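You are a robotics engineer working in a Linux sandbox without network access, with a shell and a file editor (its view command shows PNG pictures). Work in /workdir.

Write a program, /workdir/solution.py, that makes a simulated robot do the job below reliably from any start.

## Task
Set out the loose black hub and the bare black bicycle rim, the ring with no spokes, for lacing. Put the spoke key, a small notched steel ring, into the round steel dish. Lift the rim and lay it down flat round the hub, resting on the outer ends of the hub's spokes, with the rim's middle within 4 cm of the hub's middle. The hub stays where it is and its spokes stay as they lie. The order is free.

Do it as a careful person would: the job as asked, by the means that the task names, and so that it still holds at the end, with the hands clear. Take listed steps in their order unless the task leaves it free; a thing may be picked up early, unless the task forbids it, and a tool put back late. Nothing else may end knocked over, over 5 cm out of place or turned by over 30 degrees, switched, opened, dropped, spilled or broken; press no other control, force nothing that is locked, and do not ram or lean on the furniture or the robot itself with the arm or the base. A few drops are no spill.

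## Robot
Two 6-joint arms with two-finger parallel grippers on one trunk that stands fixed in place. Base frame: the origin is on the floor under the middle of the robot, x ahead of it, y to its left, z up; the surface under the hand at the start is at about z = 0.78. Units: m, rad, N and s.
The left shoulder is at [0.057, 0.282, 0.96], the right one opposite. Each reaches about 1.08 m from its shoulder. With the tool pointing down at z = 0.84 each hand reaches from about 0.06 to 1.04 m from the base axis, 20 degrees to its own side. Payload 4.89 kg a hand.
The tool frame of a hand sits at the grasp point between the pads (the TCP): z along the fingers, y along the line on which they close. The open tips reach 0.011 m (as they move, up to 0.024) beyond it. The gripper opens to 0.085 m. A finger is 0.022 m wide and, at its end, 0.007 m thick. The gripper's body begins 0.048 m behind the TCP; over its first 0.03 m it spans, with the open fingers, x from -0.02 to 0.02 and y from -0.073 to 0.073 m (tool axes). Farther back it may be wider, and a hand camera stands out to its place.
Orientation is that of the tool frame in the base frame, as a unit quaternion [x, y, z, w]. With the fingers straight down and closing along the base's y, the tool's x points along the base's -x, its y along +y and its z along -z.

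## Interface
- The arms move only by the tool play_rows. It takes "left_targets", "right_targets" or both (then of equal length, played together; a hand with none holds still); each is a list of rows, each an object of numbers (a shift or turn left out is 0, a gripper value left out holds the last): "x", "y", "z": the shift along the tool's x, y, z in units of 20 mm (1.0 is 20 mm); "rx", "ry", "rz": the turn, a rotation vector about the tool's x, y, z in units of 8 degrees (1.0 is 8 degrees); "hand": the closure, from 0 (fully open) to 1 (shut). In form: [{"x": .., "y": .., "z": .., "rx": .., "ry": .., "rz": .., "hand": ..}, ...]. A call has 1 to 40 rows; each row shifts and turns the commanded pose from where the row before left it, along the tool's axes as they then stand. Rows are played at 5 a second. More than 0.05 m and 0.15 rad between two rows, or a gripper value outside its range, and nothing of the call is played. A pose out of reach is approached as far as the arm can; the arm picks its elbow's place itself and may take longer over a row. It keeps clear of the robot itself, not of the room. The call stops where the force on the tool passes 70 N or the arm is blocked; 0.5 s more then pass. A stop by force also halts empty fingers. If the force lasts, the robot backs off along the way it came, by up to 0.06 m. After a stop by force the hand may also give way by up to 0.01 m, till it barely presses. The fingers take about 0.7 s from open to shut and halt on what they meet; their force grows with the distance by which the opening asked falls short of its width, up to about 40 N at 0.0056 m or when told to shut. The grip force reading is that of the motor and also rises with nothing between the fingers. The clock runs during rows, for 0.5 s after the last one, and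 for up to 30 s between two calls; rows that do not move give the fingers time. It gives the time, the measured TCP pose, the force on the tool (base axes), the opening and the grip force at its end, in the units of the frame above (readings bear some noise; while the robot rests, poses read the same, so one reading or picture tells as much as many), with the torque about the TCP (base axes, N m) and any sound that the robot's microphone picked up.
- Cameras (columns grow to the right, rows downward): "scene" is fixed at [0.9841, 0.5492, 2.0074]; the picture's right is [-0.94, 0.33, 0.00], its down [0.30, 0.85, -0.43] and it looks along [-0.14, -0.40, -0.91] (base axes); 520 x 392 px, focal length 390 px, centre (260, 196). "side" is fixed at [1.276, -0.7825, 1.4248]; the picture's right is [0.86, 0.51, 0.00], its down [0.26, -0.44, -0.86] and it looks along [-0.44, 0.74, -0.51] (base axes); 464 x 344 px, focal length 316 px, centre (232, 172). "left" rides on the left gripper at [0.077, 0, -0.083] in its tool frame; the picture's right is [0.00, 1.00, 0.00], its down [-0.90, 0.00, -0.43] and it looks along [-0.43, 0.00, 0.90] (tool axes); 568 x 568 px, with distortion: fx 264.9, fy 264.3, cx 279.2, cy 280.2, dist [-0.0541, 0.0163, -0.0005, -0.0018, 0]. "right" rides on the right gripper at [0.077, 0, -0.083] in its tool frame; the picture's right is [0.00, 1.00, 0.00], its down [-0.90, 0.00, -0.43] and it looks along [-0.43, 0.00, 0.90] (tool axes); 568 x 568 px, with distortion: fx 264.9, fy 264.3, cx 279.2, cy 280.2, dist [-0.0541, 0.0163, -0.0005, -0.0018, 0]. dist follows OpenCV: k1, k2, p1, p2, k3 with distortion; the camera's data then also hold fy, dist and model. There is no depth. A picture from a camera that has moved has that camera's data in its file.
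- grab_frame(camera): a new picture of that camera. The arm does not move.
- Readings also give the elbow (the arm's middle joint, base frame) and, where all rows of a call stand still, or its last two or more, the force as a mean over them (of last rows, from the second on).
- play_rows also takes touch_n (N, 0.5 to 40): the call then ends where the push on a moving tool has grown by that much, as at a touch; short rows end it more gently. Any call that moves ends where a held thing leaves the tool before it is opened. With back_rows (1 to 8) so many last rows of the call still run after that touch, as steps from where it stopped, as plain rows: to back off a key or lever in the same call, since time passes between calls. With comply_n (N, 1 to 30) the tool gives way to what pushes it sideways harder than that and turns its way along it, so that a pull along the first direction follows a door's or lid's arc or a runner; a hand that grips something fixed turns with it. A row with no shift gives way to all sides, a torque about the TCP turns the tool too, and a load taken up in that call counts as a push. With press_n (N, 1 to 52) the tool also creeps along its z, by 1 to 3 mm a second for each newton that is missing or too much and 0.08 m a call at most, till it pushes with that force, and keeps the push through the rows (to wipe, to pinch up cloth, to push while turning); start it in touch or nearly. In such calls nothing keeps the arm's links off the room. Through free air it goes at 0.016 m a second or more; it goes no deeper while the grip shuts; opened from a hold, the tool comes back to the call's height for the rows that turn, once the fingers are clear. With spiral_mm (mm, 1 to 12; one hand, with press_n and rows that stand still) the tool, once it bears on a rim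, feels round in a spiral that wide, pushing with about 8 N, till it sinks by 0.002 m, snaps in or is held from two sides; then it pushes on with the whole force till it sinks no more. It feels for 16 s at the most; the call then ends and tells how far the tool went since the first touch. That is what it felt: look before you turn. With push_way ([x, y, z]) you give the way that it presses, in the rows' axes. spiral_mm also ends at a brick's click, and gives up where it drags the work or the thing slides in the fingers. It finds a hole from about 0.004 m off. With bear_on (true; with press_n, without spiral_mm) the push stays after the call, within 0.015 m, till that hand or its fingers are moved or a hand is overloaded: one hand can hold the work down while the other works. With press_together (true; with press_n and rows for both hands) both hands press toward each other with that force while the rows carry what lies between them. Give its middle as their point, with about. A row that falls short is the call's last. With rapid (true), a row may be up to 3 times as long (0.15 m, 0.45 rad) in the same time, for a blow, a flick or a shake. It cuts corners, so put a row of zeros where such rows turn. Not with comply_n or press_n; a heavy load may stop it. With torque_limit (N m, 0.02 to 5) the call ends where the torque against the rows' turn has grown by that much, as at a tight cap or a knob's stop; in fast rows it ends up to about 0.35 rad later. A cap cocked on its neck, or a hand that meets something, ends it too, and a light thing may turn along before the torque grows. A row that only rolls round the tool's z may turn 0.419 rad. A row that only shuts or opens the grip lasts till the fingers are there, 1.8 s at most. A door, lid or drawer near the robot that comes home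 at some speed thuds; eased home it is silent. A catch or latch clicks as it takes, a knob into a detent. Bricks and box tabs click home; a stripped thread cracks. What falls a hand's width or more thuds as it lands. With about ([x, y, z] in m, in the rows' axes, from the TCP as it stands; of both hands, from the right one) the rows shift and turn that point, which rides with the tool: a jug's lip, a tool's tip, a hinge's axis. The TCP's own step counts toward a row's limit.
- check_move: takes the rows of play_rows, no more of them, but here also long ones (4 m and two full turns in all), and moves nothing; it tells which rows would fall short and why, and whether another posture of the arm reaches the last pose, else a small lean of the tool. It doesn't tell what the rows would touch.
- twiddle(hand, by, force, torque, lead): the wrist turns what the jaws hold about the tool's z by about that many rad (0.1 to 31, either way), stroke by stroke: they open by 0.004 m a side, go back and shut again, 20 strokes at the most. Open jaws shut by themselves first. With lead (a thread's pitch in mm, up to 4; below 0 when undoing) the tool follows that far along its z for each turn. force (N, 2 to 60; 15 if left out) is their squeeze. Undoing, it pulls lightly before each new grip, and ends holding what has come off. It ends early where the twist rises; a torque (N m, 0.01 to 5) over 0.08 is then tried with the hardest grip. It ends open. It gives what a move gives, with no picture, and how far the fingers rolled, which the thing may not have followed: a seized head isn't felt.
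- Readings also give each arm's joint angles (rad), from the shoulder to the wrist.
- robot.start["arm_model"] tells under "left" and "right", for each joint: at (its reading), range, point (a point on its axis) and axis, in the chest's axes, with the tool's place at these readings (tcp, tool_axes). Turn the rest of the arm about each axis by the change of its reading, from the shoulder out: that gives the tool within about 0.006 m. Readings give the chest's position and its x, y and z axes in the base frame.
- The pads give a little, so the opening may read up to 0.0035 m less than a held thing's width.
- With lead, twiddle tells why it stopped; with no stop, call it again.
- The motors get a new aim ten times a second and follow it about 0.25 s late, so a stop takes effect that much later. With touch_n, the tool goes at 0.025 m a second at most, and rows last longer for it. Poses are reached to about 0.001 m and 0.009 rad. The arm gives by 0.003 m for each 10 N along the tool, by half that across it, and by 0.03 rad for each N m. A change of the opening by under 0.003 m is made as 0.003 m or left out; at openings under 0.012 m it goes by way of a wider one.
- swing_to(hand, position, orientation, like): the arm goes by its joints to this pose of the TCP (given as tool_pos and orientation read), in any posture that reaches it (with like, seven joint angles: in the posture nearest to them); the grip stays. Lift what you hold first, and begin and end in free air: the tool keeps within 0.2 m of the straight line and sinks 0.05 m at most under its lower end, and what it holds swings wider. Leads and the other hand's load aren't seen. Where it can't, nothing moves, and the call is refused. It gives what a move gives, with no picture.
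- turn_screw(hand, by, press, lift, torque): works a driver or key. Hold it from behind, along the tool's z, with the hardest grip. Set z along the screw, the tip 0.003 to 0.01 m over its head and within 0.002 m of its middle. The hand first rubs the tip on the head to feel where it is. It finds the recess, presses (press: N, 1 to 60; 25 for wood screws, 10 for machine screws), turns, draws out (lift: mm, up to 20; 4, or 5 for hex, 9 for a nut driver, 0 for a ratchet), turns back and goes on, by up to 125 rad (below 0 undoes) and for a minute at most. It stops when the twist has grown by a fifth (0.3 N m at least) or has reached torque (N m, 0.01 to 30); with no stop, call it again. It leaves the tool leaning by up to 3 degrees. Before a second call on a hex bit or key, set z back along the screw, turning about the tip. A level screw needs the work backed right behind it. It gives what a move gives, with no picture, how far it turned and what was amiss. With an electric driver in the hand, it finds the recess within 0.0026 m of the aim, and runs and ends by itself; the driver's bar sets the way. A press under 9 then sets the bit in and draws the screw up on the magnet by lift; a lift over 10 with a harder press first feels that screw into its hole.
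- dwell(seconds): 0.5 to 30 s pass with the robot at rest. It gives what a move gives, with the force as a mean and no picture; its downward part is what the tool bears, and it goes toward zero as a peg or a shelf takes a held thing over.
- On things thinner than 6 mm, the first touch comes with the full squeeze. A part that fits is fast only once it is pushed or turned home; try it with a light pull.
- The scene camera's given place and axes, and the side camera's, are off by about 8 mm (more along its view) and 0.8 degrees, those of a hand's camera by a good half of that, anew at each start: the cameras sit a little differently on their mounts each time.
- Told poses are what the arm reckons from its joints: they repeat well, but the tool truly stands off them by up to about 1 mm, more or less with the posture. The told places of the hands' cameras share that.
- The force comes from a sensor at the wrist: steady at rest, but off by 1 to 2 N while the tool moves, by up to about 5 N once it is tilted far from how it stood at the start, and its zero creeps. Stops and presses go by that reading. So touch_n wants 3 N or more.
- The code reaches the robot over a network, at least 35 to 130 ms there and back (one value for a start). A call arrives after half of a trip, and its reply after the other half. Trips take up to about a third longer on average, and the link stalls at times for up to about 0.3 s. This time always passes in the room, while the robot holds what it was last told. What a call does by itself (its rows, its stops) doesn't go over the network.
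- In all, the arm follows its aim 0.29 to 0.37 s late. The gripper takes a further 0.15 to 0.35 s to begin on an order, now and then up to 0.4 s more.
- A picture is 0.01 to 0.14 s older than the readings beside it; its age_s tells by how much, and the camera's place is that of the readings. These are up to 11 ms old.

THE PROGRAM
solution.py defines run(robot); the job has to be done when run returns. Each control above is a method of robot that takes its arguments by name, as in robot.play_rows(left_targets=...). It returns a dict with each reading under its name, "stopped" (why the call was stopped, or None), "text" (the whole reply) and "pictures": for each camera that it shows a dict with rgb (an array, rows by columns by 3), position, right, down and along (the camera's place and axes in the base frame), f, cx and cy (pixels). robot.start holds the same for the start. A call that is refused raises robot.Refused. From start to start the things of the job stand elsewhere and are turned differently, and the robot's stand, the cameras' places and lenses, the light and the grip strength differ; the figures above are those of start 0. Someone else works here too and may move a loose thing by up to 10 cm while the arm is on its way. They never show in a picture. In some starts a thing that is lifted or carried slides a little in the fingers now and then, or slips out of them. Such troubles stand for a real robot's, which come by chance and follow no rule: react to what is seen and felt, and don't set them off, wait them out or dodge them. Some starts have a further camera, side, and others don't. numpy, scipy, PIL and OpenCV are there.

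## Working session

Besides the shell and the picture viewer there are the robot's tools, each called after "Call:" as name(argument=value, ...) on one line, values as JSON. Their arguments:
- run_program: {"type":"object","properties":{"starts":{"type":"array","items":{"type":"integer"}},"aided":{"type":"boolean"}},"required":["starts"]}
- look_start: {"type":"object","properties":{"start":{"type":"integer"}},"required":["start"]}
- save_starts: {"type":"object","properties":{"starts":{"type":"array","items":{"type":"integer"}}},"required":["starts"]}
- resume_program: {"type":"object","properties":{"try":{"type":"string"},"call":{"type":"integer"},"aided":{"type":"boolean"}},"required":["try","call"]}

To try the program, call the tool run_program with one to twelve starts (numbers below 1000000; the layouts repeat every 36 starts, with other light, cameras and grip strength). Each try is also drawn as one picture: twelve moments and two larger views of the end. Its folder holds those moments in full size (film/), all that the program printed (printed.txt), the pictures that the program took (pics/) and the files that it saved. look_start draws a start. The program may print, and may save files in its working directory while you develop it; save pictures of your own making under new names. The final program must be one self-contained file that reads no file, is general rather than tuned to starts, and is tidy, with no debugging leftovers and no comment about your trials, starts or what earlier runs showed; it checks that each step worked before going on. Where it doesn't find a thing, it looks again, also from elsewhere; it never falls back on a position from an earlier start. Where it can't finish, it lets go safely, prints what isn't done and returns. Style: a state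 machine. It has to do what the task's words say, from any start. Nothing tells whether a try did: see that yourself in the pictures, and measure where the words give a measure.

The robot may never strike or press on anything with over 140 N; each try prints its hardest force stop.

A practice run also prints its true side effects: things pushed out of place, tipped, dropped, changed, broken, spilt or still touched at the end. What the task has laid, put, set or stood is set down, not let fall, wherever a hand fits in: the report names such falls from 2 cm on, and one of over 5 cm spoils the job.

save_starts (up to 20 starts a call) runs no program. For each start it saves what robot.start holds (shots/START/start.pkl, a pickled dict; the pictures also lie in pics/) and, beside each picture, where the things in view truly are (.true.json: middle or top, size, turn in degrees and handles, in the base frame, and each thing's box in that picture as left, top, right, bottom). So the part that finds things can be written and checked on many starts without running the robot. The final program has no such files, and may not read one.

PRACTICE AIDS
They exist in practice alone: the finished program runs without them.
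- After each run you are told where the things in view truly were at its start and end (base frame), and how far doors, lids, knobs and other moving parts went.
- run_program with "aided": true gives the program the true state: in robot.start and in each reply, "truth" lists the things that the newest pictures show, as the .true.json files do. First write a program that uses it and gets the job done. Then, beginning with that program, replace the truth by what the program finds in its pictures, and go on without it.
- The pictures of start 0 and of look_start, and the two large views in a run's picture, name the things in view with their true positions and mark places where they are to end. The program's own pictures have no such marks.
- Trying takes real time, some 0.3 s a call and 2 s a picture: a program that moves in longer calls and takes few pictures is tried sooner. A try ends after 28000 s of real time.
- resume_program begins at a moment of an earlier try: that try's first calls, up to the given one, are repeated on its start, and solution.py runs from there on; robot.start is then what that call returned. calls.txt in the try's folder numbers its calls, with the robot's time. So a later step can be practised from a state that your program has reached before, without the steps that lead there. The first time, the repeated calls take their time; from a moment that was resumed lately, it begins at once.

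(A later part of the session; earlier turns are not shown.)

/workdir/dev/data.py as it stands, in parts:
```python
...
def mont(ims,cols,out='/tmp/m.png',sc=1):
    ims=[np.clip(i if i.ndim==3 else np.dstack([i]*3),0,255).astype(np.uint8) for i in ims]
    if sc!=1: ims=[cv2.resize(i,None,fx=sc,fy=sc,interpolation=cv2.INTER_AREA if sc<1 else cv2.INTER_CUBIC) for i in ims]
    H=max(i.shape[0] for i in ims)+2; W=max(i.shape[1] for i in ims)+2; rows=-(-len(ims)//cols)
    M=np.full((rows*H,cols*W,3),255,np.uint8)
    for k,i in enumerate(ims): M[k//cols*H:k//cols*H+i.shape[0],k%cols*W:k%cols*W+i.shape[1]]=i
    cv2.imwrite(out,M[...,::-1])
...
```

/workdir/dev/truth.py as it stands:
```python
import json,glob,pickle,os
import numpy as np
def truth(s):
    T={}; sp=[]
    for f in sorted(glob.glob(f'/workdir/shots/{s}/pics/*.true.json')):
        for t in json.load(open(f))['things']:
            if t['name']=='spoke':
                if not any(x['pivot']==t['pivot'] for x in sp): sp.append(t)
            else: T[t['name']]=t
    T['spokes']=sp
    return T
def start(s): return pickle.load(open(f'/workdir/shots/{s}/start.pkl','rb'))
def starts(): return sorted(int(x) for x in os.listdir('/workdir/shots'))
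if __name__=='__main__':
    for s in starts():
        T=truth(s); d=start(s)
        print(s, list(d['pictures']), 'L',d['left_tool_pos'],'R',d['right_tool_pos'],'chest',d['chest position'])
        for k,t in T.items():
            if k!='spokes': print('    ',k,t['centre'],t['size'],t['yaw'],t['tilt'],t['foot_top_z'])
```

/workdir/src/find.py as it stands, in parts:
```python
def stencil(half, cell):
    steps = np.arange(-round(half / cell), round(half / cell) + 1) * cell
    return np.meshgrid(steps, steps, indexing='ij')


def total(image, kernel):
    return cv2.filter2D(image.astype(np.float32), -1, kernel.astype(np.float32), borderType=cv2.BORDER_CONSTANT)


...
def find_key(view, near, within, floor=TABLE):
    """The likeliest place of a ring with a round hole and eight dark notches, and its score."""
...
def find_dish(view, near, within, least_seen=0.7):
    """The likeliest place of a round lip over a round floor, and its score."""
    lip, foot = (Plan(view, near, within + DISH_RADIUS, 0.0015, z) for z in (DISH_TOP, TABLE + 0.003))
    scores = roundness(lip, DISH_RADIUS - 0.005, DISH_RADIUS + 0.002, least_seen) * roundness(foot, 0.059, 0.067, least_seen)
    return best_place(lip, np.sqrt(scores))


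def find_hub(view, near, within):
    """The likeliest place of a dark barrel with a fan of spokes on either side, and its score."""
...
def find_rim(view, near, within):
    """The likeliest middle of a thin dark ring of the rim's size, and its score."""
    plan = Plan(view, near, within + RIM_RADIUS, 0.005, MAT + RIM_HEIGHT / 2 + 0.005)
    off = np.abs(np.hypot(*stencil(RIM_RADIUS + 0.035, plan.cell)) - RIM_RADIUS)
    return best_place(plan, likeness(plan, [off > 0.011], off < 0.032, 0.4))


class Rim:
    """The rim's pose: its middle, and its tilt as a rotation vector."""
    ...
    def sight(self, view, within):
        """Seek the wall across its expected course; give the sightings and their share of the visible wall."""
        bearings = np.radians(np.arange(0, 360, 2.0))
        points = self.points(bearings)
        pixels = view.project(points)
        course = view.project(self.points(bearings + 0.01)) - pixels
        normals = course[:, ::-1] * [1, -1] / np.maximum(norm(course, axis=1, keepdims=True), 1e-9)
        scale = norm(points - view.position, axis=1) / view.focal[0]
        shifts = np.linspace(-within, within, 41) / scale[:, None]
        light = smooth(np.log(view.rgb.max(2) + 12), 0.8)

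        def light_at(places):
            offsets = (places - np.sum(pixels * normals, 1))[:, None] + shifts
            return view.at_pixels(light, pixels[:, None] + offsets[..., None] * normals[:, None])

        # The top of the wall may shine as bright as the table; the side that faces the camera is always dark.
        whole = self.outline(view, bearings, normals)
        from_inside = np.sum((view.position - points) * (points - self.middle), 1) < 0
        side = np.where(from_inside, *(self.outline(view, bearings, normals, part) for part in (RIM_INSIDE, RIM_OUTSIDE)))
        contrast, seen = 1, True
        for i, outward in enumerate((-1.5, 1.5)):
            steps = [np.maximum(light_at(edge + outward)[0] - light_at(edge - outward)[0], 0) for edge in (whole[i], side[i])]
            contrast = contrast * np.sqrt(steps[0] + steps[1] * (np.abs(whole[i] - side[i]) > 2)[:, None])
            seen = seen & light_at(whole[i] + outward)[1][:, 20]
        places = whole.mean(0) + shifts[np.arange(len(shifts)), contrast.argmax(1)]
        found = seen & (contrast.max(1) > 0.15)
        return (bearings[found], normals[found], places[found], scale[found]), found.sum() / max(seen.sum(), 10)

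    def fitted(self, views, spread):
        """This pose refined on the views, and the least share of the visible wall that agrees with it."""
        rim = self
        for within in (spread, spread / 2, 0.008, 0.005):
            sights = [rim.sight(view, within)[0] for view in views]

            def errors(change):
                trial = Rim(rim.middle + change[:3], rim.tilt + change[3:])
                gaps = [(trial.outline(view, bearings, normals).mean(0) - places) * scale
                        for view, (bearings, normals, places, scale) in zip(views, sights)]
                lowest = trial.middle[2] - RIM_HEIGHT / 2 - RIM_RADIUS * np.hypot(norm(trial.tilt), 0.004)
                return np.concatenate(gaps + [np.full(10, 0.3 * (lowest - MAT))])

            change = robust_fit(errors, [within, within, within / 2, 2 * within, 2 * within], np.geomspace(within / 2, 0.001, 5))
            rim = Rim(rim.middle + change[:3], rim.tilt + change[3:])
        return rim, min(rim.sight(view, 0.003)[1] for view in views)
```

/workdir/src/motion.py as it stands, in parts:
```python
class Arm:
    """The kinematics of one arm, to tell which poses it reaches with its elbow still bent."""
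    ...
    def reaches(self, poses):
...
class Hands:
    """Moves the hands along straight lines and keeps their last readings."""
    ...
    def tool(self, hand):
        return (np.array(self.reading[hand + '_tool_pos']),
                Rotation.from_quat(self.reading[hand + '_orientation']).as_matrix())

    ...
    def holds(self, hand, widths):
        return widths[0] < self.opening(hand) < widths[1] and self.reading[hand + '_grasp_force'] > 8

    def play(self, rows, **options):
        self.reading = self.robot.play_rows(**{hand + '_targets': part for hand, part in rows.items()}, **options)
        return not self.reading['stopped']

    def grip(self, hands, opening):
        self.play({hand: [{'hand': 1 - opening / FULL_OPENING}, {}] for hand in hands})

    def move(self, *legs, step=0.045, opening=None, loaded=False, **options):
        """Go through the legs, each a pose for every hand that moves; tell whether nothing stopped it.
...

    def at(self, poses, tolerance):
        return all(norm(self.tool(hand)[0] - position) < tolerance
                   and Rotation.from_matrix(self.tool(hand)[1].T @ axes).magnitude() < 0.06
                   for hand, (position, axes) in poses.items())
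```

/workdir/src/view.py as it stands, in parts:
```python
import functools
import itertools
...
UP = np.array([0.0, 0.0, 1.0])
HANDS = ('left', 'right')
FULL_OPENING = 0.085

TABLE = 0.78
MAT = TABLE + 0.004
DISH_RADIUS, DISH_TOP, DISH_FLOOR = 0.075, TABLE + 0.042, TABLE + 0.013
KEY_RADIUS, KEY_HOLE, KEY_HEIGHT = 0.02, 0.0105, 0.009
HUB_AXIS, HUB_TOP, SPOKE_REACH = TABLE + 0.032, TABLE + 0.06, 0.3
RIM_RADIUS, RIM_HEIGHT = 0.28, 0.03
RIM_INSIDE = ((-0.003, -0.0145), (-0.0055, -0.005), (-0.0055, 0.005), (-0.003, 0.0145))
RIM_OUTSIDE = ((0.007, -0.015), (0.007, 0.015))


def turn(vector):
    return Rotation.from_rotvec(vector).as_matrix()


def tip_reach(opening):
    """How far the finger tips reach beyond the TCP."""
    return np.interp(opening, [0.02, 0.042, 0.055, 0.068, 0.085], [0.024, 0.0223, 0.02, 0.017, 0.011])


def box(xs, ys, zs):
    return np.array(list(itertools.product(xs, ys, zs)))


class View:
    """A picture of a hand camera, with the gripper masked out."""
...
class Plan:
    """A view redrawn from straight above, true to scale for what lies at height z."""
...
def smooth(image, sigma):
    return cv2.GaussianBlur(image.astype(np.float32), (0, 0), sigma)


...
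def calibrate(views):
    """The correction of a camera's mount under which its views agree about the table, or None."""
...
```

```bash
cd /workdir
python3 - <<'EOF'
s=open('/workdir/src/find.py').read()
s=s.replace('''        """Seek the wall across its expected course; give the sightings and their share of the visible wall."""''','''        """Seek the wall across its expected course; give the sightings and the share that lie as expected."""''')
s=s.replace('''        places = whole.mean(0) + shifts[np.arange(len(shifts)), contrast.argmax(1)]
        found = seen & (contrast.max(1) > 0.15)
        return (bearings[found], normals[found], places[found], scale[found]), found.sum() / max(seen.sum(), 10)
''','''        shift = shifts[np.arange(len(shifts)), contrast.argmax(1)]
        found = seen & (contrast.max(1) > 0.15)
        agreeing = np.sum(found & (np.abs(shift) * scale < 0.004)) / max(seen.sum(), 10)
        return [part[found] for part in (bearings, normals, whole.mean(0) + shift, scale)], agreeing
''')
s=s.replace("min(rim.sight(view, 0.003)[1] for view in views)","min(rim.sight(view, 0.02)[1] for view in views)")
s+='''
    def grip(self, bearing, lean, pitch, margin):
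        """A pose that pinches the wall, leaning along it and pitched inwards, the tips a margin over its underside."""
        out = np.array([-np.cos(bearing), np.sin(bearing), 0])
        ahead = np.sign(bearing) * np.cross(out, UP)
        axes = turn(np.cross(UP, out) * pitch) @ turn(np.cross(ahead, UP) * lean) @ np.c_[-ahead, np.cross(UP, ahead), -UP]
        position = RIM_RADIUS * out - 0.012 * axes[:, 2]
        position[2] = margin - RIM_HEIGHT / 2 + np.abs(axes[2]) @ (0.011, 0.03, 0.022)
        return self.middle + self.axes @ position, self.axes @ axes

    def carried(self, pose, middle, yaw):
        """Where a hand that holds the rim goes when the rim goes to lie level at middle, turned by yaw."""
        rotation = turn(UP * yaw) @ self.axes.T
        return middle + rotation @ (pose[0] - self.middle), rotation @ pose[1]
'''
open('/workdir/src/find.py','w').write(s)
s=open('/workdir/src/motion.py').read()
s=s.replace('''        self.play({hand: [{'hand': 1 - opening / FULL_OPENING}, {}] for hand in hands})
''','''        for _ in range(3):
            self.play({hand: [{'hand': 1 - opening / FULL_OPENING}, {}] for hand in hands})
            hands = [hand for hand in hands if abs(self.opening(hand) - opening) > 0.004
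                     and not (opening == 0 and self.holds(hand, (0, FULL_OPENING)))]
            if not hands:
                return
''')
s=s.replace('''    def at(self, poses, tolerance):''','''    def set_down(self, hands, lowest):
        """Lower the hands together until one of them feels the ground or reaches its lowest height."""
        room = min(self.tool(hand)[0][2] - lowest[hand] for hand in hands)
        return not self.shift(hands, -UP * max(room, 0), loaded=True, step=0.003, touch_n=7)

    def at(self, poses, tolerance):''')
open('/workdir/src/motion.py','w').write(s)
EOF
cat > src/plan.py <<'EOF'
def facing_down(yaw=0.0, lean=0.0):
    """Tool axes with the fingers down, the camera towards the robot; lean points them ahead."""
    return turn(UP * yaw) @ turn([0, -lean, 0]) @ np.diag([-1.0, 1.0, -1.0])


def flat_distance(a, b):
    return norm((np.asarray(a) - b)[..., :2], axis=-1)


def at_height(point, z):
    return np.array([point[0], point[1], z])


def plan_key_grip(view, key, dish):
    """Where to pinch the key, the hand's yaw, and how to slide it out from among whatever lies round it."""
    plan = Plan(view, key, 0.15, 0.001, key[2])
    lines = np.abs(smooth(plan.light, 0.7) - cv2.medianBlur(plan.rgb.max(2).astype(np.uint8), 11).astype(np.float32).__add__(12).__array__().clip(1).__array__().astype(np.float32).copy().view(np.float32).copy().__array__().clip(1).copy().__array__().astype(np.float32).clip(1).copy().__array__()) 
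EOF
cat > src/plan.py <<'EOF'
def facing_down(yaw=0.0, lean=0.0):
    """Tool axes with the fingers down, the camera towards the robot; lean points them ahead."""
    return turn(UP * yaw) @ turn([0, -lean, 0]) @ np.diag([-1.0, 1.0, -1.0])


def flat_distance(a, b):
    return norm((np.asarray(a) - b)[..., :2], axis=-1)


def at_height(point, z):
    return np.array([point[0], point[1], z])


def clutter_round(plan, key, dish):
    """A map of what the fingers should miss: spokes and other long outlines, and the dish."""
    ground = np.log(cv2.medianBlur(plan.rgb.max(2).astype(np.uint8), 11) + 12.0)
    marks = (np.abs(plan.light - ground) > 0.12) & plan.seen & (flat_distance(plan.points, key) > KEY_RADIUS + 0.004)
    _, labels, sizes, _ = cv2.connectedComponentsWithStats(marks.astype(np.uint8))
    long = marks & (np.hypot(sizes[:, 2], sizes[:, 3]) * plan.cell > 0.025)[labels]
    return smooth(long + 3.0 * (flat_distance(plan.points, dish) < DISH_RADIUS + 0.002), 1.5)


def plan_key_grip(view, key, dish):
    """Where to pinch the key, the hand's yaw, and how to slide it into the open before it is lifted."""
    plan = Plan(view, key, 0.14, 0.001, key[2])
    clutter = clutter_round(plan, key, dish)
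    x, y = stencil(0.045, plan.cell)
    overhead = total(clutter, np.hypot(x, y) < 0.036)
    slides = [np.zeros(2)] + [length * np.array([np.cos(way), np.sin(way)])
                              for length in (0.03, 0.05, 0.09) for way in np.radians(range(0, 360, 20))]

    def under(image, offsets):
        cells = np.rint(offsets / plan.cell).astype(int) + len(image) // 2
        return image[cells[..., 0], cells[..., 1]]

    options = []
    for yaw in np.radians(range(-90, 91, 10)):
        ahead = np.array([np.cos(yaw), np.sin(yaw)])
        along, across = np.abs(x * ahead[0] + y * ahead[1]), np.abs(y * ahead[0] - x * ahead[1])
        opened, shut = (total(clutter, (along < 0.013) & (across > KEY_RADIUS) & (across < outer))
                        for outer in (KEY_OPENING / 2 + 0.01, KEY_RADIUS + 0.01))
        for offset, slide in itertools.product((0 * ahead, 0.006 * ahead, -0.006 * ahead), slides):
            cost = (2 * under(opened, offset) + 2 * under(shut, np.linspace(offset, offset + slide, 15)).mean()
                    + 0.3 * under(overhead, slide) + 100 * norm(slide) + 3000 * norm(offset) + 4 * abs(yaw))
            options.append((cost, key + np.r_[offset, 0], yaw, np.r_[slide, 0]))
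    return min(options, key=lambda option: option[0])[1:]


def clears_dish(pose, dish):
    """Whether the fingers, their links and the camera stay clear of the dish at this pose."""
    half = RIM_OPENING / 2
    corners = np.r_[box((-0.011, 0.011), (-half - 0.008, half + 0.008), (0.022, 0.005, -0.014)),
                    box((-0.02, 0.02), (-half - 0.024, half + 0.024), [-0.025]),
                    box((-0.02, 0.02), (-0.073, 0.073), [-0.05]),
                    box((0.06, 0.095), (-0.025, 0.025), [-0.065])]
    points = pose[0] + corners @ pose[1].T
    return not np.any((points[:, 2] < DISH_TOP + 0.008) & (flat_distance(points, dish) < DISH_RADIUS + 0.008))


def plan_rim_grip(arm, side, widest, rim, hub, dish):
    """The most upright grip on this side that lies as far round the rim as the arm reaches, or None."""
    options = []
    for bearing, lean, pitch in itertools.product(np.arange(30, widest + 1, 2.5), (0, 10, 20, 30), (0, 10, 20)):
        over_spokes = flat_distance(rim.points(np.radians(side * bearing)), hub) < SPOKE_REACH + 0.03
        pose = rim.grip(*np.radians([side * bearing, lean, pitch]), 0.008 if over_spokes else 0.003)
        if dish is None or clears_dish(pose, dish):
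            options.append((bearing - 0.2 * lean - 0.4 * pitch, pose))
    if not options:
        return None
    reached = np.all([arm.reaches([(position + offset, axes) for _, (position, axes) in options])
                      for offset in (0, UP * RIM_LIFT / 2, RIM_HOVER)], 0)
    return max(itertools.compress(options, reached), key=lambda option: option[0], default=(0, None))[1]
EOF
cat > src/job.py <<'EOF'
class Job:
    """The state machine: each state is a method that returns the next one."""

    def __init__(self, robot):
        self.robot = robot
        self.hands = Hands(robot)
        self.arms = {hand: Arm(robot.start, hand) for hand in HANDS}
        self.mounts = {hand: np.zeros(6) for hand in HANDS}
        self.visits = collections.Counter()
        self.hub = self.dish = self.key = self.rim = self.rim_view = None
        self.key_slide = self.gripped_at = None
        self.widest = {'left': 75, 'right': 80}
        self.key_done = self.rim_done = self.rim_tried = False

    def run(self):
        state = self.calibrate_cameras
        try:
            while state:
                self.visits[state] += 1
                state = state()
        except self.robot.Refused as refusal:
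            print('The robot refused a move:', refusal)
            self.let_go()
        if not self.key_done:
            print('Not done: the spoke key was not seen in the dish.')
        if not self.rim_done:
            print('Not done: the rim was not seen lying flat round the hub.')
        if self.key_done and self.rim_done:
            print('Done: the key is in the dish and the rim lies %.0f mm off the middle of the hub.'
                  % (1000 * flat_distance(self.rim.middle, self.hub)))

    # Looking

    def look(self, hand):
        picture = self.robot.grab_frame(camera=hand)['pictures'][hand]
        return View(picture, self.hands.tool(hand), self.hands.opening(hand), self.mounts[hand])

    def park(self, hand):
        if not self.hands.at({hand: PARKED[hand]}, 0.02):
            self.hands.move({hand: PARKED[hand]})

    def look_at(self, hand, spot, distance, slant=0.0, yaw=0.0):
        """Look at a spot of the table from this far, the line of sight slanting ahead by that much."""
        axes = facing_down(yaw, max(slant - 0.16, 0))
        camera = at_height(spot, TABLE) - distance * facing_down(yaw, slant)[:, 2]
        self.hands.move({hand: (camera - axes @ CAMERA_PLACE, axes)})
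        return self.look(hand)

    def search(self, hand, finder, first, lookouts, likely, sure):
        """Look from spot to spot; what seems likely is looked at again from straight above."""
        self.park(OTHER[hand])
        spots = ([] if first is None else [first]) + [np.r_[spot, TABLE] for spot in lookouts]
        for yaw, spot in itertools.product((0.0, -0.9), spots):
            for distance in (0.38, 0.3, 0.3):
                view = self.look_at(hand, spot, distance, yaw=yaw)
                place, score = finder(view, spot, 0.28)
                if score > sure and flat_distance(place, spot) < 0.06:
                    return place, view
                if score < likely or flat_distance(place, spot) < 0.02:
                    break
                spot = place
        return None, None

    def calibrate_cameras(self):
        views = {hand: [] for hand in HANDS}
        for x, y, z, yaw in CALIBRATION_POSES:
            x += 0.05 * (self.visits[self.calibrate_cameras] - 1)
            self.hands.move({hand: ([x, y + {'left': 0.3, 'right': -0.2}[hand], z], facing_down(yaw)) for hand in HANDS})
            for hand in HANDS:
                views[hand].append(self.look(hand))
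        mounts = {hand: calibrate(views[hand]) for hand in HANDS}
        self.mounts.update({hand: mount for hand, mount in mounts.items() if mount is not None})
        if any(mount is None for mount in mounts.values()) and self.visits[self.calibrate_cameras] < 2:
            return self.calibrate_cameras
        return self.seek_hub

    def seek_hub(self):
        self.hub, _ = self.search('left', find_hub, None, HUB_LOOKOUTS, 0.4, 0.55)
        return self.seek_dish

    # The key

    def seek_dish(self):
        self.dish, _ = self.search('right', find_dish, self.dish, BENCH_LOOKOUTS, 0.4, 0.52)
        return self.after_key if self.dish is None else self.seek_key

    def seek_key(self):
        self.key_done = False
        self.key, view = self.search('right', find_key, self.key, BENCH_LOOKOUTS, 0.45, 0.53)
        if self.key is None:
            return self.after_key
        if flat_distance(self.key, self.dish) < DISH_RADIUS:
            dish, score = find_dish(view, self.key, 0.07)
            if score > 0.45 and flat_distance(self.key, dish) < DISH_RADIUS - KEY_RADIUS:
                self.key_done = True
                return self.after_key
        return self.take_key if self.visits[self.take_key] < MOST_TRIES else self.after_key

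    def take_key(self):
        hands = self.hands
        view = self.look_at('right', self.key, 0.23)
        key, score = find_key(view, self.key, 0.02)
        if score < 0.5:
            return self.seek_key
        place, yaw, self.key_slide = plan_key_grip(view, key, self.dish)
        axes, on_table = facing_down(yaw), TABLE + tip_reach(KEY_OPENING)
        hands.move({'right': (at_height(place, on_table + 0.065), axes)}, opening=KEY_OPENING)
        if hands.move({'right': (at_height(place, on_table + 0.016), axes)}, step=0.005, touch_n=4):
            self.key, score = find_key(self.look('right'), key, 0.01)
            if score > 0.5:
                place += self.key - key
                hands.move({'right': (at_height(place, on_table + 0.012), axes)},
                           {'right': (at_height(place, on_table - 0.006), axes)}, step=0.002, touch_n=4)
                if hands.tool('right')[0][2] < on_table + 0.0075:
                    hands.shift(['right'], UP * 0.0035)
                    hands.grip(['right'], 0)
                    if hands.holds('right', KEY_WIDTHS):
                        return self.carry_key
        return self.release_key

    def carry_key(self):
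        """Carry the key just high enough to pass the spokes, and up over the dish's lip at the last."""
        hands = self.hands
        self.gripped_at, axes = hands.tool('right')
        start = self.gripped_at + self.key_slide + UP * 0.002
        high = start[2] + DISH_TOP - TABLE + 0.013
        low = start[2] + 0.02 if not self.rim_tried else high
        if self.hub is not None:
            nearest = flat_distance(np.linspace(start, self.dish, 40), self.hub).min() - KEY_RADIUS
            low = max(low, start[2] + 0.012 + (HUB_TOP - TABLE) * min(1, 1.1 - nearest / SPOKE_REACH))
        length = flat_distance(start, self.dish)
        short_of_dish = [self.dish + (start - self.dish) * min(1, gap / length) for gap in (0.16, DISH_RADIUS + 0.035)]
        path = [self.gripped_at + UP * 0.002, start, at_height(start, low), at_height(short_of_dish[0], low),
                at_height(short_of_dish[1], max(low, high)), at_height(self.dish, max(low, high))]
        arrived = hands.move(*({'right': (point, axes)} for point in path), step=0.025)
        return self.lay_key if arrived and hands.holds('right', KEY_WIDTHS) else self.release_key

    def lay_key(self):
        hands = self.hands
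        position, axes = hands.tool('right')
        dish, score = find_dish(self.look('right'), self.dish, 0.025, least_seen=0.4)
        if score > 0.35:
            self.dish = dish
            hands.move({'right': (at_height(dish, position[2]), axes)},
                       {'right': (at_height(dish, self.gripped_at[2] + DISH_FLOOR - TABLE + 0.012), axes)}, step=0.012)
            return self.release_key
        hands.move({'right': (at_height(self.gripped_at + self.key_slide, position[2]), axes)}, step=0.025)
        self.release_key()
        return self.seek_dish

    def release_key(self):
        """Set down what the fingers still hold, open them and rise; the key is then sought below the hand."""
        hands = self.hands
        if hands.holds('right', KEY_WIDTHS):
            hands.set_down(['right'], {'right': TABLE + 0.015}, touch_n=3)
        hands.grip(['right'], KEY_OPENING)
        self.key = hands.tool('right')[0]
        hands.shift(['right'], UP * 0.08)
        return self.seek_key

    def after_key(self):
        return self.finish if self.rim_tried or self.hub is None else self.seek_rim

    # The rim

    def seek_rim(self):
        self.rim_tried = True
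        self.park('right')
        hub, score = find_hub(self.look_at('left', self.hub, 0.35), self.hub, 0.12)
        if score > 0.55:
            self.hub = hub
        spots = ([] if self.rim is None else [self.rim.middle]) + [np.r_[spot, MAT] for spot in RIM_LOOKOUTS]
        for spot in spots:
            for _ in range(3):
                slant = np.arcsin(np.clip((spot[0] - 0.75) / 0.6, 0.19, 0.65))
                self.rim_view = self.look_at('left', spot, 0.6, slant)
                place, score = find_rim(self.rim_view, spot, 0.3)
                if score < 0.4:
                    break
                if flat_distance(place, spot) < 0.08:
                    self.rim, agreeing = Rim(place).fitted([self.rim_view], 0.03)
                    if agreeing > 0.6:
                        return self.judge_rim
                spot = place
        return self.after_rim

    def judge_rim(self):
        off, flat = flat_distance(self.rim.middle, self.hub), norm(self.rim.tilt) < np.radians(2.5)
        tired = self.visits[self.take_rim] >= MOST_TRIES
        self.rim_done = flat and off < (0.035 if tired else 0.02)
        return self.after_rim if self.rim_done or tired else self.take_rim

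    def take_rim(self):
        """One hand can't hold the rim level, so both pinch its wall, as nearly opposite as they reach."""
        hands = self.hands
        grips = self.rim_grips()
        if grips is None:
            return self.after_rim
        hover = {hand: (position + RIM_HOVER, axes) for hand, (position, axes) in grips.items()}
        hands.move({hand: (position + RIM_HOVER * 2, axes) for hand, (position, axes) in grips.items()}, hover,
                   opening=RIM_OPENING)
        rim, agreeing = self.rim.fitted([self.rim_view] + [self.look(hand) for hand in HANDS], 0.01)
        if agreeing < 0.4 or not hands.at(hover, 0.01):
            return self.release_rim
        shift = at_height(rim.middle - self.rim.middle, 0)
        self.rim = Rim(self.rim.middle + shift, self.rim.tilt)
        grips = {hand: (position + shift, axes) for hand, (position, axes) in grips.items()}
        if not hands.move({hand: (position + UP * 0.045, axes) for hand, (position, axes) in grips.items()}, grips,
                          step=0.005, touch_n=6):
            blocked = 'left' if 'left' in hands.reading['stopped'] else 'right'
            if not hands.at(grips, 0.01):
                self.widest[blocked] = max(self.widest[blocked] - 7.5, 50)
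                return self.release_rim
            hands.shift(HANDS, UP * 0.002)
        self.gripped_at = {hand: hands.tool(hand) for hand in HANDS}
        hands.aim.update(self.gripped_at)
        hands.grip(HANDS, 0)
        return self.carry_rim if len(self.holding_rim()) == 2 else self.release_rim

    def rim_grips(self):
        if norm(self.rim.tilt) < np.radians(1.5):
            self.rim = Rim(at_height(self.rim.middle, MAT + RIM_HEIGHT / 2))
        grips = {hand: plan_rim_grip(self.arms[hand], side, self.widest[hand], self.rim, self.hub, self.dish)
                 for hand, side in zip(HANDS, (1, -1))}
        return None if any(grip is None for grip in grips.values()) else grips

    def holding_rim(self):
        return [hand for hand in HANDS if self.hands.holds(hand, RIM_WIDTHS)]

    def carry_rim(self):
        """Go slowly, so that a rim that slips from one hand doesn't drag the hub along."""
        goal = at_height(self.hub, MAT + RIM_HEIGHT / 2)
        yaw = 0.0
        if self.dish is not None:
            away = (goal - self.dish) * [1, 1, 0]
            goal += away / norm(away) * np.clip(RIM_RADIUS + DISH_RADIUS + 0.03 - norm(away), 0, 0.015)
            yaw = next((yaw for yaw in np.radians(sorted(range(-40, 41, 5), key=abs))
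                        if all(clears_dish(self.rim.carried(pose, goal, yaw), self.dish)
                               for pose in self.gripped_at.values())), 0.0)
        start = at_height(self.rim.middle, goal[2])
        lift = [(start + UP * RIM_LIFT / 2, 0), (start + RIM_HOVER, 0)]
        across = zip(np.linspace(start + RIM_HOVER, goal + UP * RIM_LIFT, 6)[1:], np.linspace(0, yaw, 6)[1:])
        for stage in (lift, across, [(goal + UP * 0.025, yaw)]):
            legs = [{hand: self.rim.carried(pose, *place) for hand, pose in self.gripped_at.items()} for place in stage]
            if not self.hands.move(*legs, step=0.012, loaded=True) or len(self.holding_rim()) < 2:
                break
        moved = np.mean([self.hands.tool(hand)[0] - self.gripped_at[hand][0] for hand in HANDS], 0)
        self.rim = Rim(self.rim.middle + at_height(moved, 0))
        return self.release_rim

    def release_rim(self):
        """Lower the hands that still hold the rim until it rests, then open and rise."""
        hands = self.hands
        lowest = dict.fromkeys(HANDS, MAT + 0.02)
        holding = self.holding_rim()
        if len(holding) == 1:
            hands.grip([OTHER[holding[0]]], RIM_RELEASE)
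        if holding:
            hands.set_down(holding, lowest, touch_n=7)
        for hand in holding * 3:
            high = hands.tool(hand)[0][2] > self.gripped_at[hand][0][2] + 0.007
            if high and hands.holds(hand, RIM_WIDTHS):
                hands.set_down([hand], lowest, touch_n=5)
        hands.grip(HANDS, RIM_RELEASE)
        hands.move(*({hand: (hands.tool(hand)[0] + offset, hands.tool(hand)[1]) for hand in HANDS}
                     for offset in (UP * 0.045, RIM_HOVER + UP * 0.02)), step=0.025)
        return self.seek_rim

    def after_rim(self):
        """The key is checked once more, now that the hands have been past the dish."""
        return self.finish if self.dish is None else self.seek_key

    # The end

    def finish(self):
        for hand in HANDS:
            self.park(hand)

    def let_go(self):
        holding = [hand for hand in HANDS if self.hands.holds(hand, (0.004, FULL_OPENING))]
        if holding:
            self.hands.set_down(holding, dict.fromkeys(HANDS, TABLE + 0.02), touch_n=7)
            self.hands.grip(holding, KEY_OPENING)
        self.hands.shift(HANDS, UP * 0.1)


def run(robot):
    Job(robot).run()
EOF
python3 - <<'EOF'
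s=open('/workdir/src/motion.py').read()
s=s.replace("def set_down(self, hands, lowest):","def set_down(self, hands, lowest, touch_n):").replace("step=0.003, touch_n=7)","step=0.003, touch_n=touch_n)")
open('/workdir/src/motion.py','w').write(s)
s=open('/workdir/src/view.py').read()
s=s.replace("import functools","import collections\nimport functools")
s=s.replace('''FULL_OPENING = 0.085
''','''OTHER = {'left': 'right', 'right': 'left'}
FULL_OPENING = 0.085
CAMERA_PLACE = np.array([0.077, 0.0, -0.083])
''')
s=s.replace('''RIM_OUTSIDE = ((0.007, -0.015), (0.007, 0.015))
''','''RIM_OUTSIDE = ((0.007, -0.015), (0.007, 0.015))

KEY_OPENING, KEY_WIDTHS = 0.056, (0.034, 0.047)
RIM_OPENING, RIM_RELEASE, RIM_WIDTHS = 0.045, 0.032, (0.008, 0.024)
RIM_LIFT = 0.1
RIM_HOVER = np.array([-0.025, 0.0, RIM_LIFT])
MOST_TRIES = 30

PARKED = {hand: (np.array([0.42, y, 1.1]), np.diag([-1.0, 1.0, -1.0])) for hand, y in zip(HANDS, (0.65, -0.3))}
CALIBRATION_POSES = ((0.52, 0.1, 1.12, 0.0), (0.48, 0.0, 1.0, -1.2), (0.54, -0.08, 1.02, 0.0), (0.46, 0.0, 1.04, 1.4))
BENCH_LOOKOUTS = ((0.4, -0.15), (0.4, 0.2), (0.27, 0.2), (0.27, -0.15), (0.4, -0.45), (0.62, -0.15), (0.62, 0.25))
HUB_LOOKOUTS = ((0.6, 0.25), (0.75, 0.25), (0.45, 0.25), (0.6, 0.0), (0.6, 0.45))
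RIM_LOOKOUTS = ((1.05, 0.25), (0.85, 0.25), (0.6, 0.25), (0.95, 0.0))
''')
open('/workdir/src/view.py','w').write(s)
EOF
cat > dev/wrap.py <<'EOF'


# ---- practice logging only ----
import pickle as _pk, sys as _sys, traceback as _tb
_run = run
def run(robot):
    log = open('log.txt', 'w'); frames = []; T = {}
    np.set_printoptions(precision=3, suppress=True, linewidth=200)
    def say(*a): print(*a, file=log, flush=True)
    job = Job(robot); H = job.hands; cur = ['']; t = lambda: H.reading['time_s']
    def note(f):
        for x in f.get('truth', []) or []:
            n = x['name']
            if n in ('spoke key', 'bicycle rim', 'spoked rear hub', 'steel parts dish'):
                c = np.array(x['centre'])
                if n in T and norm(T[n] - c) > 0.0035: say('      TRUE', n, T[n], '->', c, 'tilt', x.get('tilt'))
                T[n] = c
    note(robot.start)
    look = job.look
    grab = robot.grab_frame
    class R:
        Refused = robot.Refused; start = robot.start
        def grab_frame(s, camera):
            f = grab(camera=camera); note(f)
            frames.append((cur[0], camera, dict(f['pictures'][camera], rgb=cv2.imencode('.png', np.asarray(f['pictures'][camera]['rgb']))[1]), [x for x in f.get('truth', []) or [] if 'leaf' not in x['name']], dict(H.reading, truth=None, pictures=None, arm_model=None), job.mounts[camera]))
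            return f
        def play_rows(s, **k):
            r = robot.play_rows(**k); note(r)
            if r['stopped'] or cur[0] in ('carry_rim', 'carry_key'):
                say('    play', r['time_s'], (r['stopped'] or '')[:62], *[(h[0], r[h + '_tool_pos'], r[h + '_ft_force'], r[h + '_opening'], r[h + '_grasp_force']) for h in HANDS if h + '_targets' in k])
            return r
    job.robot = H.robot = R()
    g = globals() if 'find_key' in globals() else None
    G = Job.run.__globals__
    def spy(name, fmt):
        f = G[name]
        def w(*a, **k):
            out = f(*a, **k); say('    ', name, '#%d' % (len(frames) - 1), fmt(out)); return out
        G[name] = w
    for n in ('find_key', 'find_dish', 'find_hub', 'find_rim'): spy(n, lambda o: '%s %.2f' % (o[0][:2], o[1]))
    spy('plan_key_grip', lambda o: '%s yaw %.0f slide %s' % (o[0], np.degrees(o[1]), o[2]))
    spy('calibrate', lambda o: o if o is None else (np.degrees(o[:3]), o[3:] * 1e3))
    fitted = Rim.fitted
    def fw(s, views, spread):
        r, q = fitted(s, views, spread); say('     fitted', len(views), r.middle, np.degrees(r.tilt).round(1), 'q %.2f' % q); return r, q
    Rim.fitted = fw
    def state(name):
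        f = getattr(Job, name)
        def w(s):
            cur[0] = name; say(name, t()); return f(s)
        setattr(Job, name, w)
    for n in dir(Job):
        if n.split('_')[0] in ('calibrate', 'seek', 'take', 'carry', 'lay', 'release', 'judge', 'finish', 'check'): state(n)
    try: job.run()
    except Exception: say(_tb.format_exc()); raise
    finally:
        say('END', t(), job.key_done, job.rim_done, T); _pk.dump(frames, open('frames.pkl', 'wb'))
EOF
cat > dev/build.py <<'EOF'
import sys
parts=[open('/workdir/src/%s.py'%n).read().strip('\n') for n in ('view','find','plan','motion','job')]
s='\n\n\n'.join(parts)+'\n'
open('/workdir/dev/clean.py','w').write(s)
if len(sys.argv)>1: s+=open('/workdir/dev/%s.py'%sys.argv[1]).read()
open('/workdir/solution.py','w').write(s)
compile(s,'solution.py','exec'); print(len(s.splitlines()),'lines')
EOF
python3 dev/build.py wrap; cat > /tmp/t.py <<'EOF'
import sys,time; sys.path[:0]=['/workdir/dev','/workdir/src']
from data import *; import view
from clean import *
from truth import start
D=pickle.load(open('/tmp/D.pkl','rb')); ims=[]
for r,V in D:
    for tag,h,v,T,now in V:
        if tag in('keytop','hubview') and (tag=='keytop' or '12' in r) :
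            k=np.array(T['spoke key']['centre']); k[2]=.789; d=np.array(T['steel parts dish']['centre']); t=time.time()
            o=plan_key_grip(v,k,d); print(r[-4:],o,time.time()-t)
            pl=Plan(v,k,.14,.001,k[2]); c=clutter_round(pl,k,d); im=pl.rgb.copy(); im[...,0]+=c*200; ims.append(im)
mont(ims,4)
st=start(0); t=time.time()
for h,s,w in(('left',1,75),('right',-1,80)): print(plan_rim_grip(Arm(st,h),s,w,Rim([1.096,.296,.799]),np.array([.687,.34,.81]),np.array([.42,-.19,.82])),time.time()-t)
EOF
python3 /tmp/t.py
```

```text
880 lines
art0 (array([0.447, 0.053, 0.789]), np.float64(0.0), array([0., 0., 0.])) 0.2712242603302002
rt13 (array([0.376, 0.138, 0.789]), np.float64(0.0), array([ 0.023 , -0.0193,  0.    ])) 0.24905705451965332
art2 (array([0.432, 0.125, 0.789]), np.float64(0.0), array([0., 0., 0.])) 0.2547030448913574
rt25 (array([0.387, 0.099, 0.789]), np.float64(0.0), array([0., 0., 0.])) 0.25522685050964355
art5 (array([0.407, 0.118, 0.789]), np.float64(0.0), array([0., 0., 0.])) 0.25501155853271484
art7 (array([0.439, 0.137, 0.789]), np.float64(0.0), array([0., 0., 0.])) 0.26146388053894043
rt12 (array([0.5444, 0.1881, 0.789 ]), np.float64(-0.3490658503988659), array([-0.0282,  0.0103,  0.    ])) 0.25762367248535156
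(array([1.0196, 0.5654, 0.8114]), array([[-0.9077, -0.2588,  0.3304],
       [-0.2432,  0.9659,  0.0885],
       [-0.342 , -0.    , -0.9397]])) 0.15490221977233887
(array([0.9819, 0.0363, 0.8203]), array([[-0.7347,  0.3596,  0.5753],
       [ 0.4894,  0.8682,  0.0823],
       [-0.4698,  0.342 , -0.8138]])) 0.32332515716552734
```

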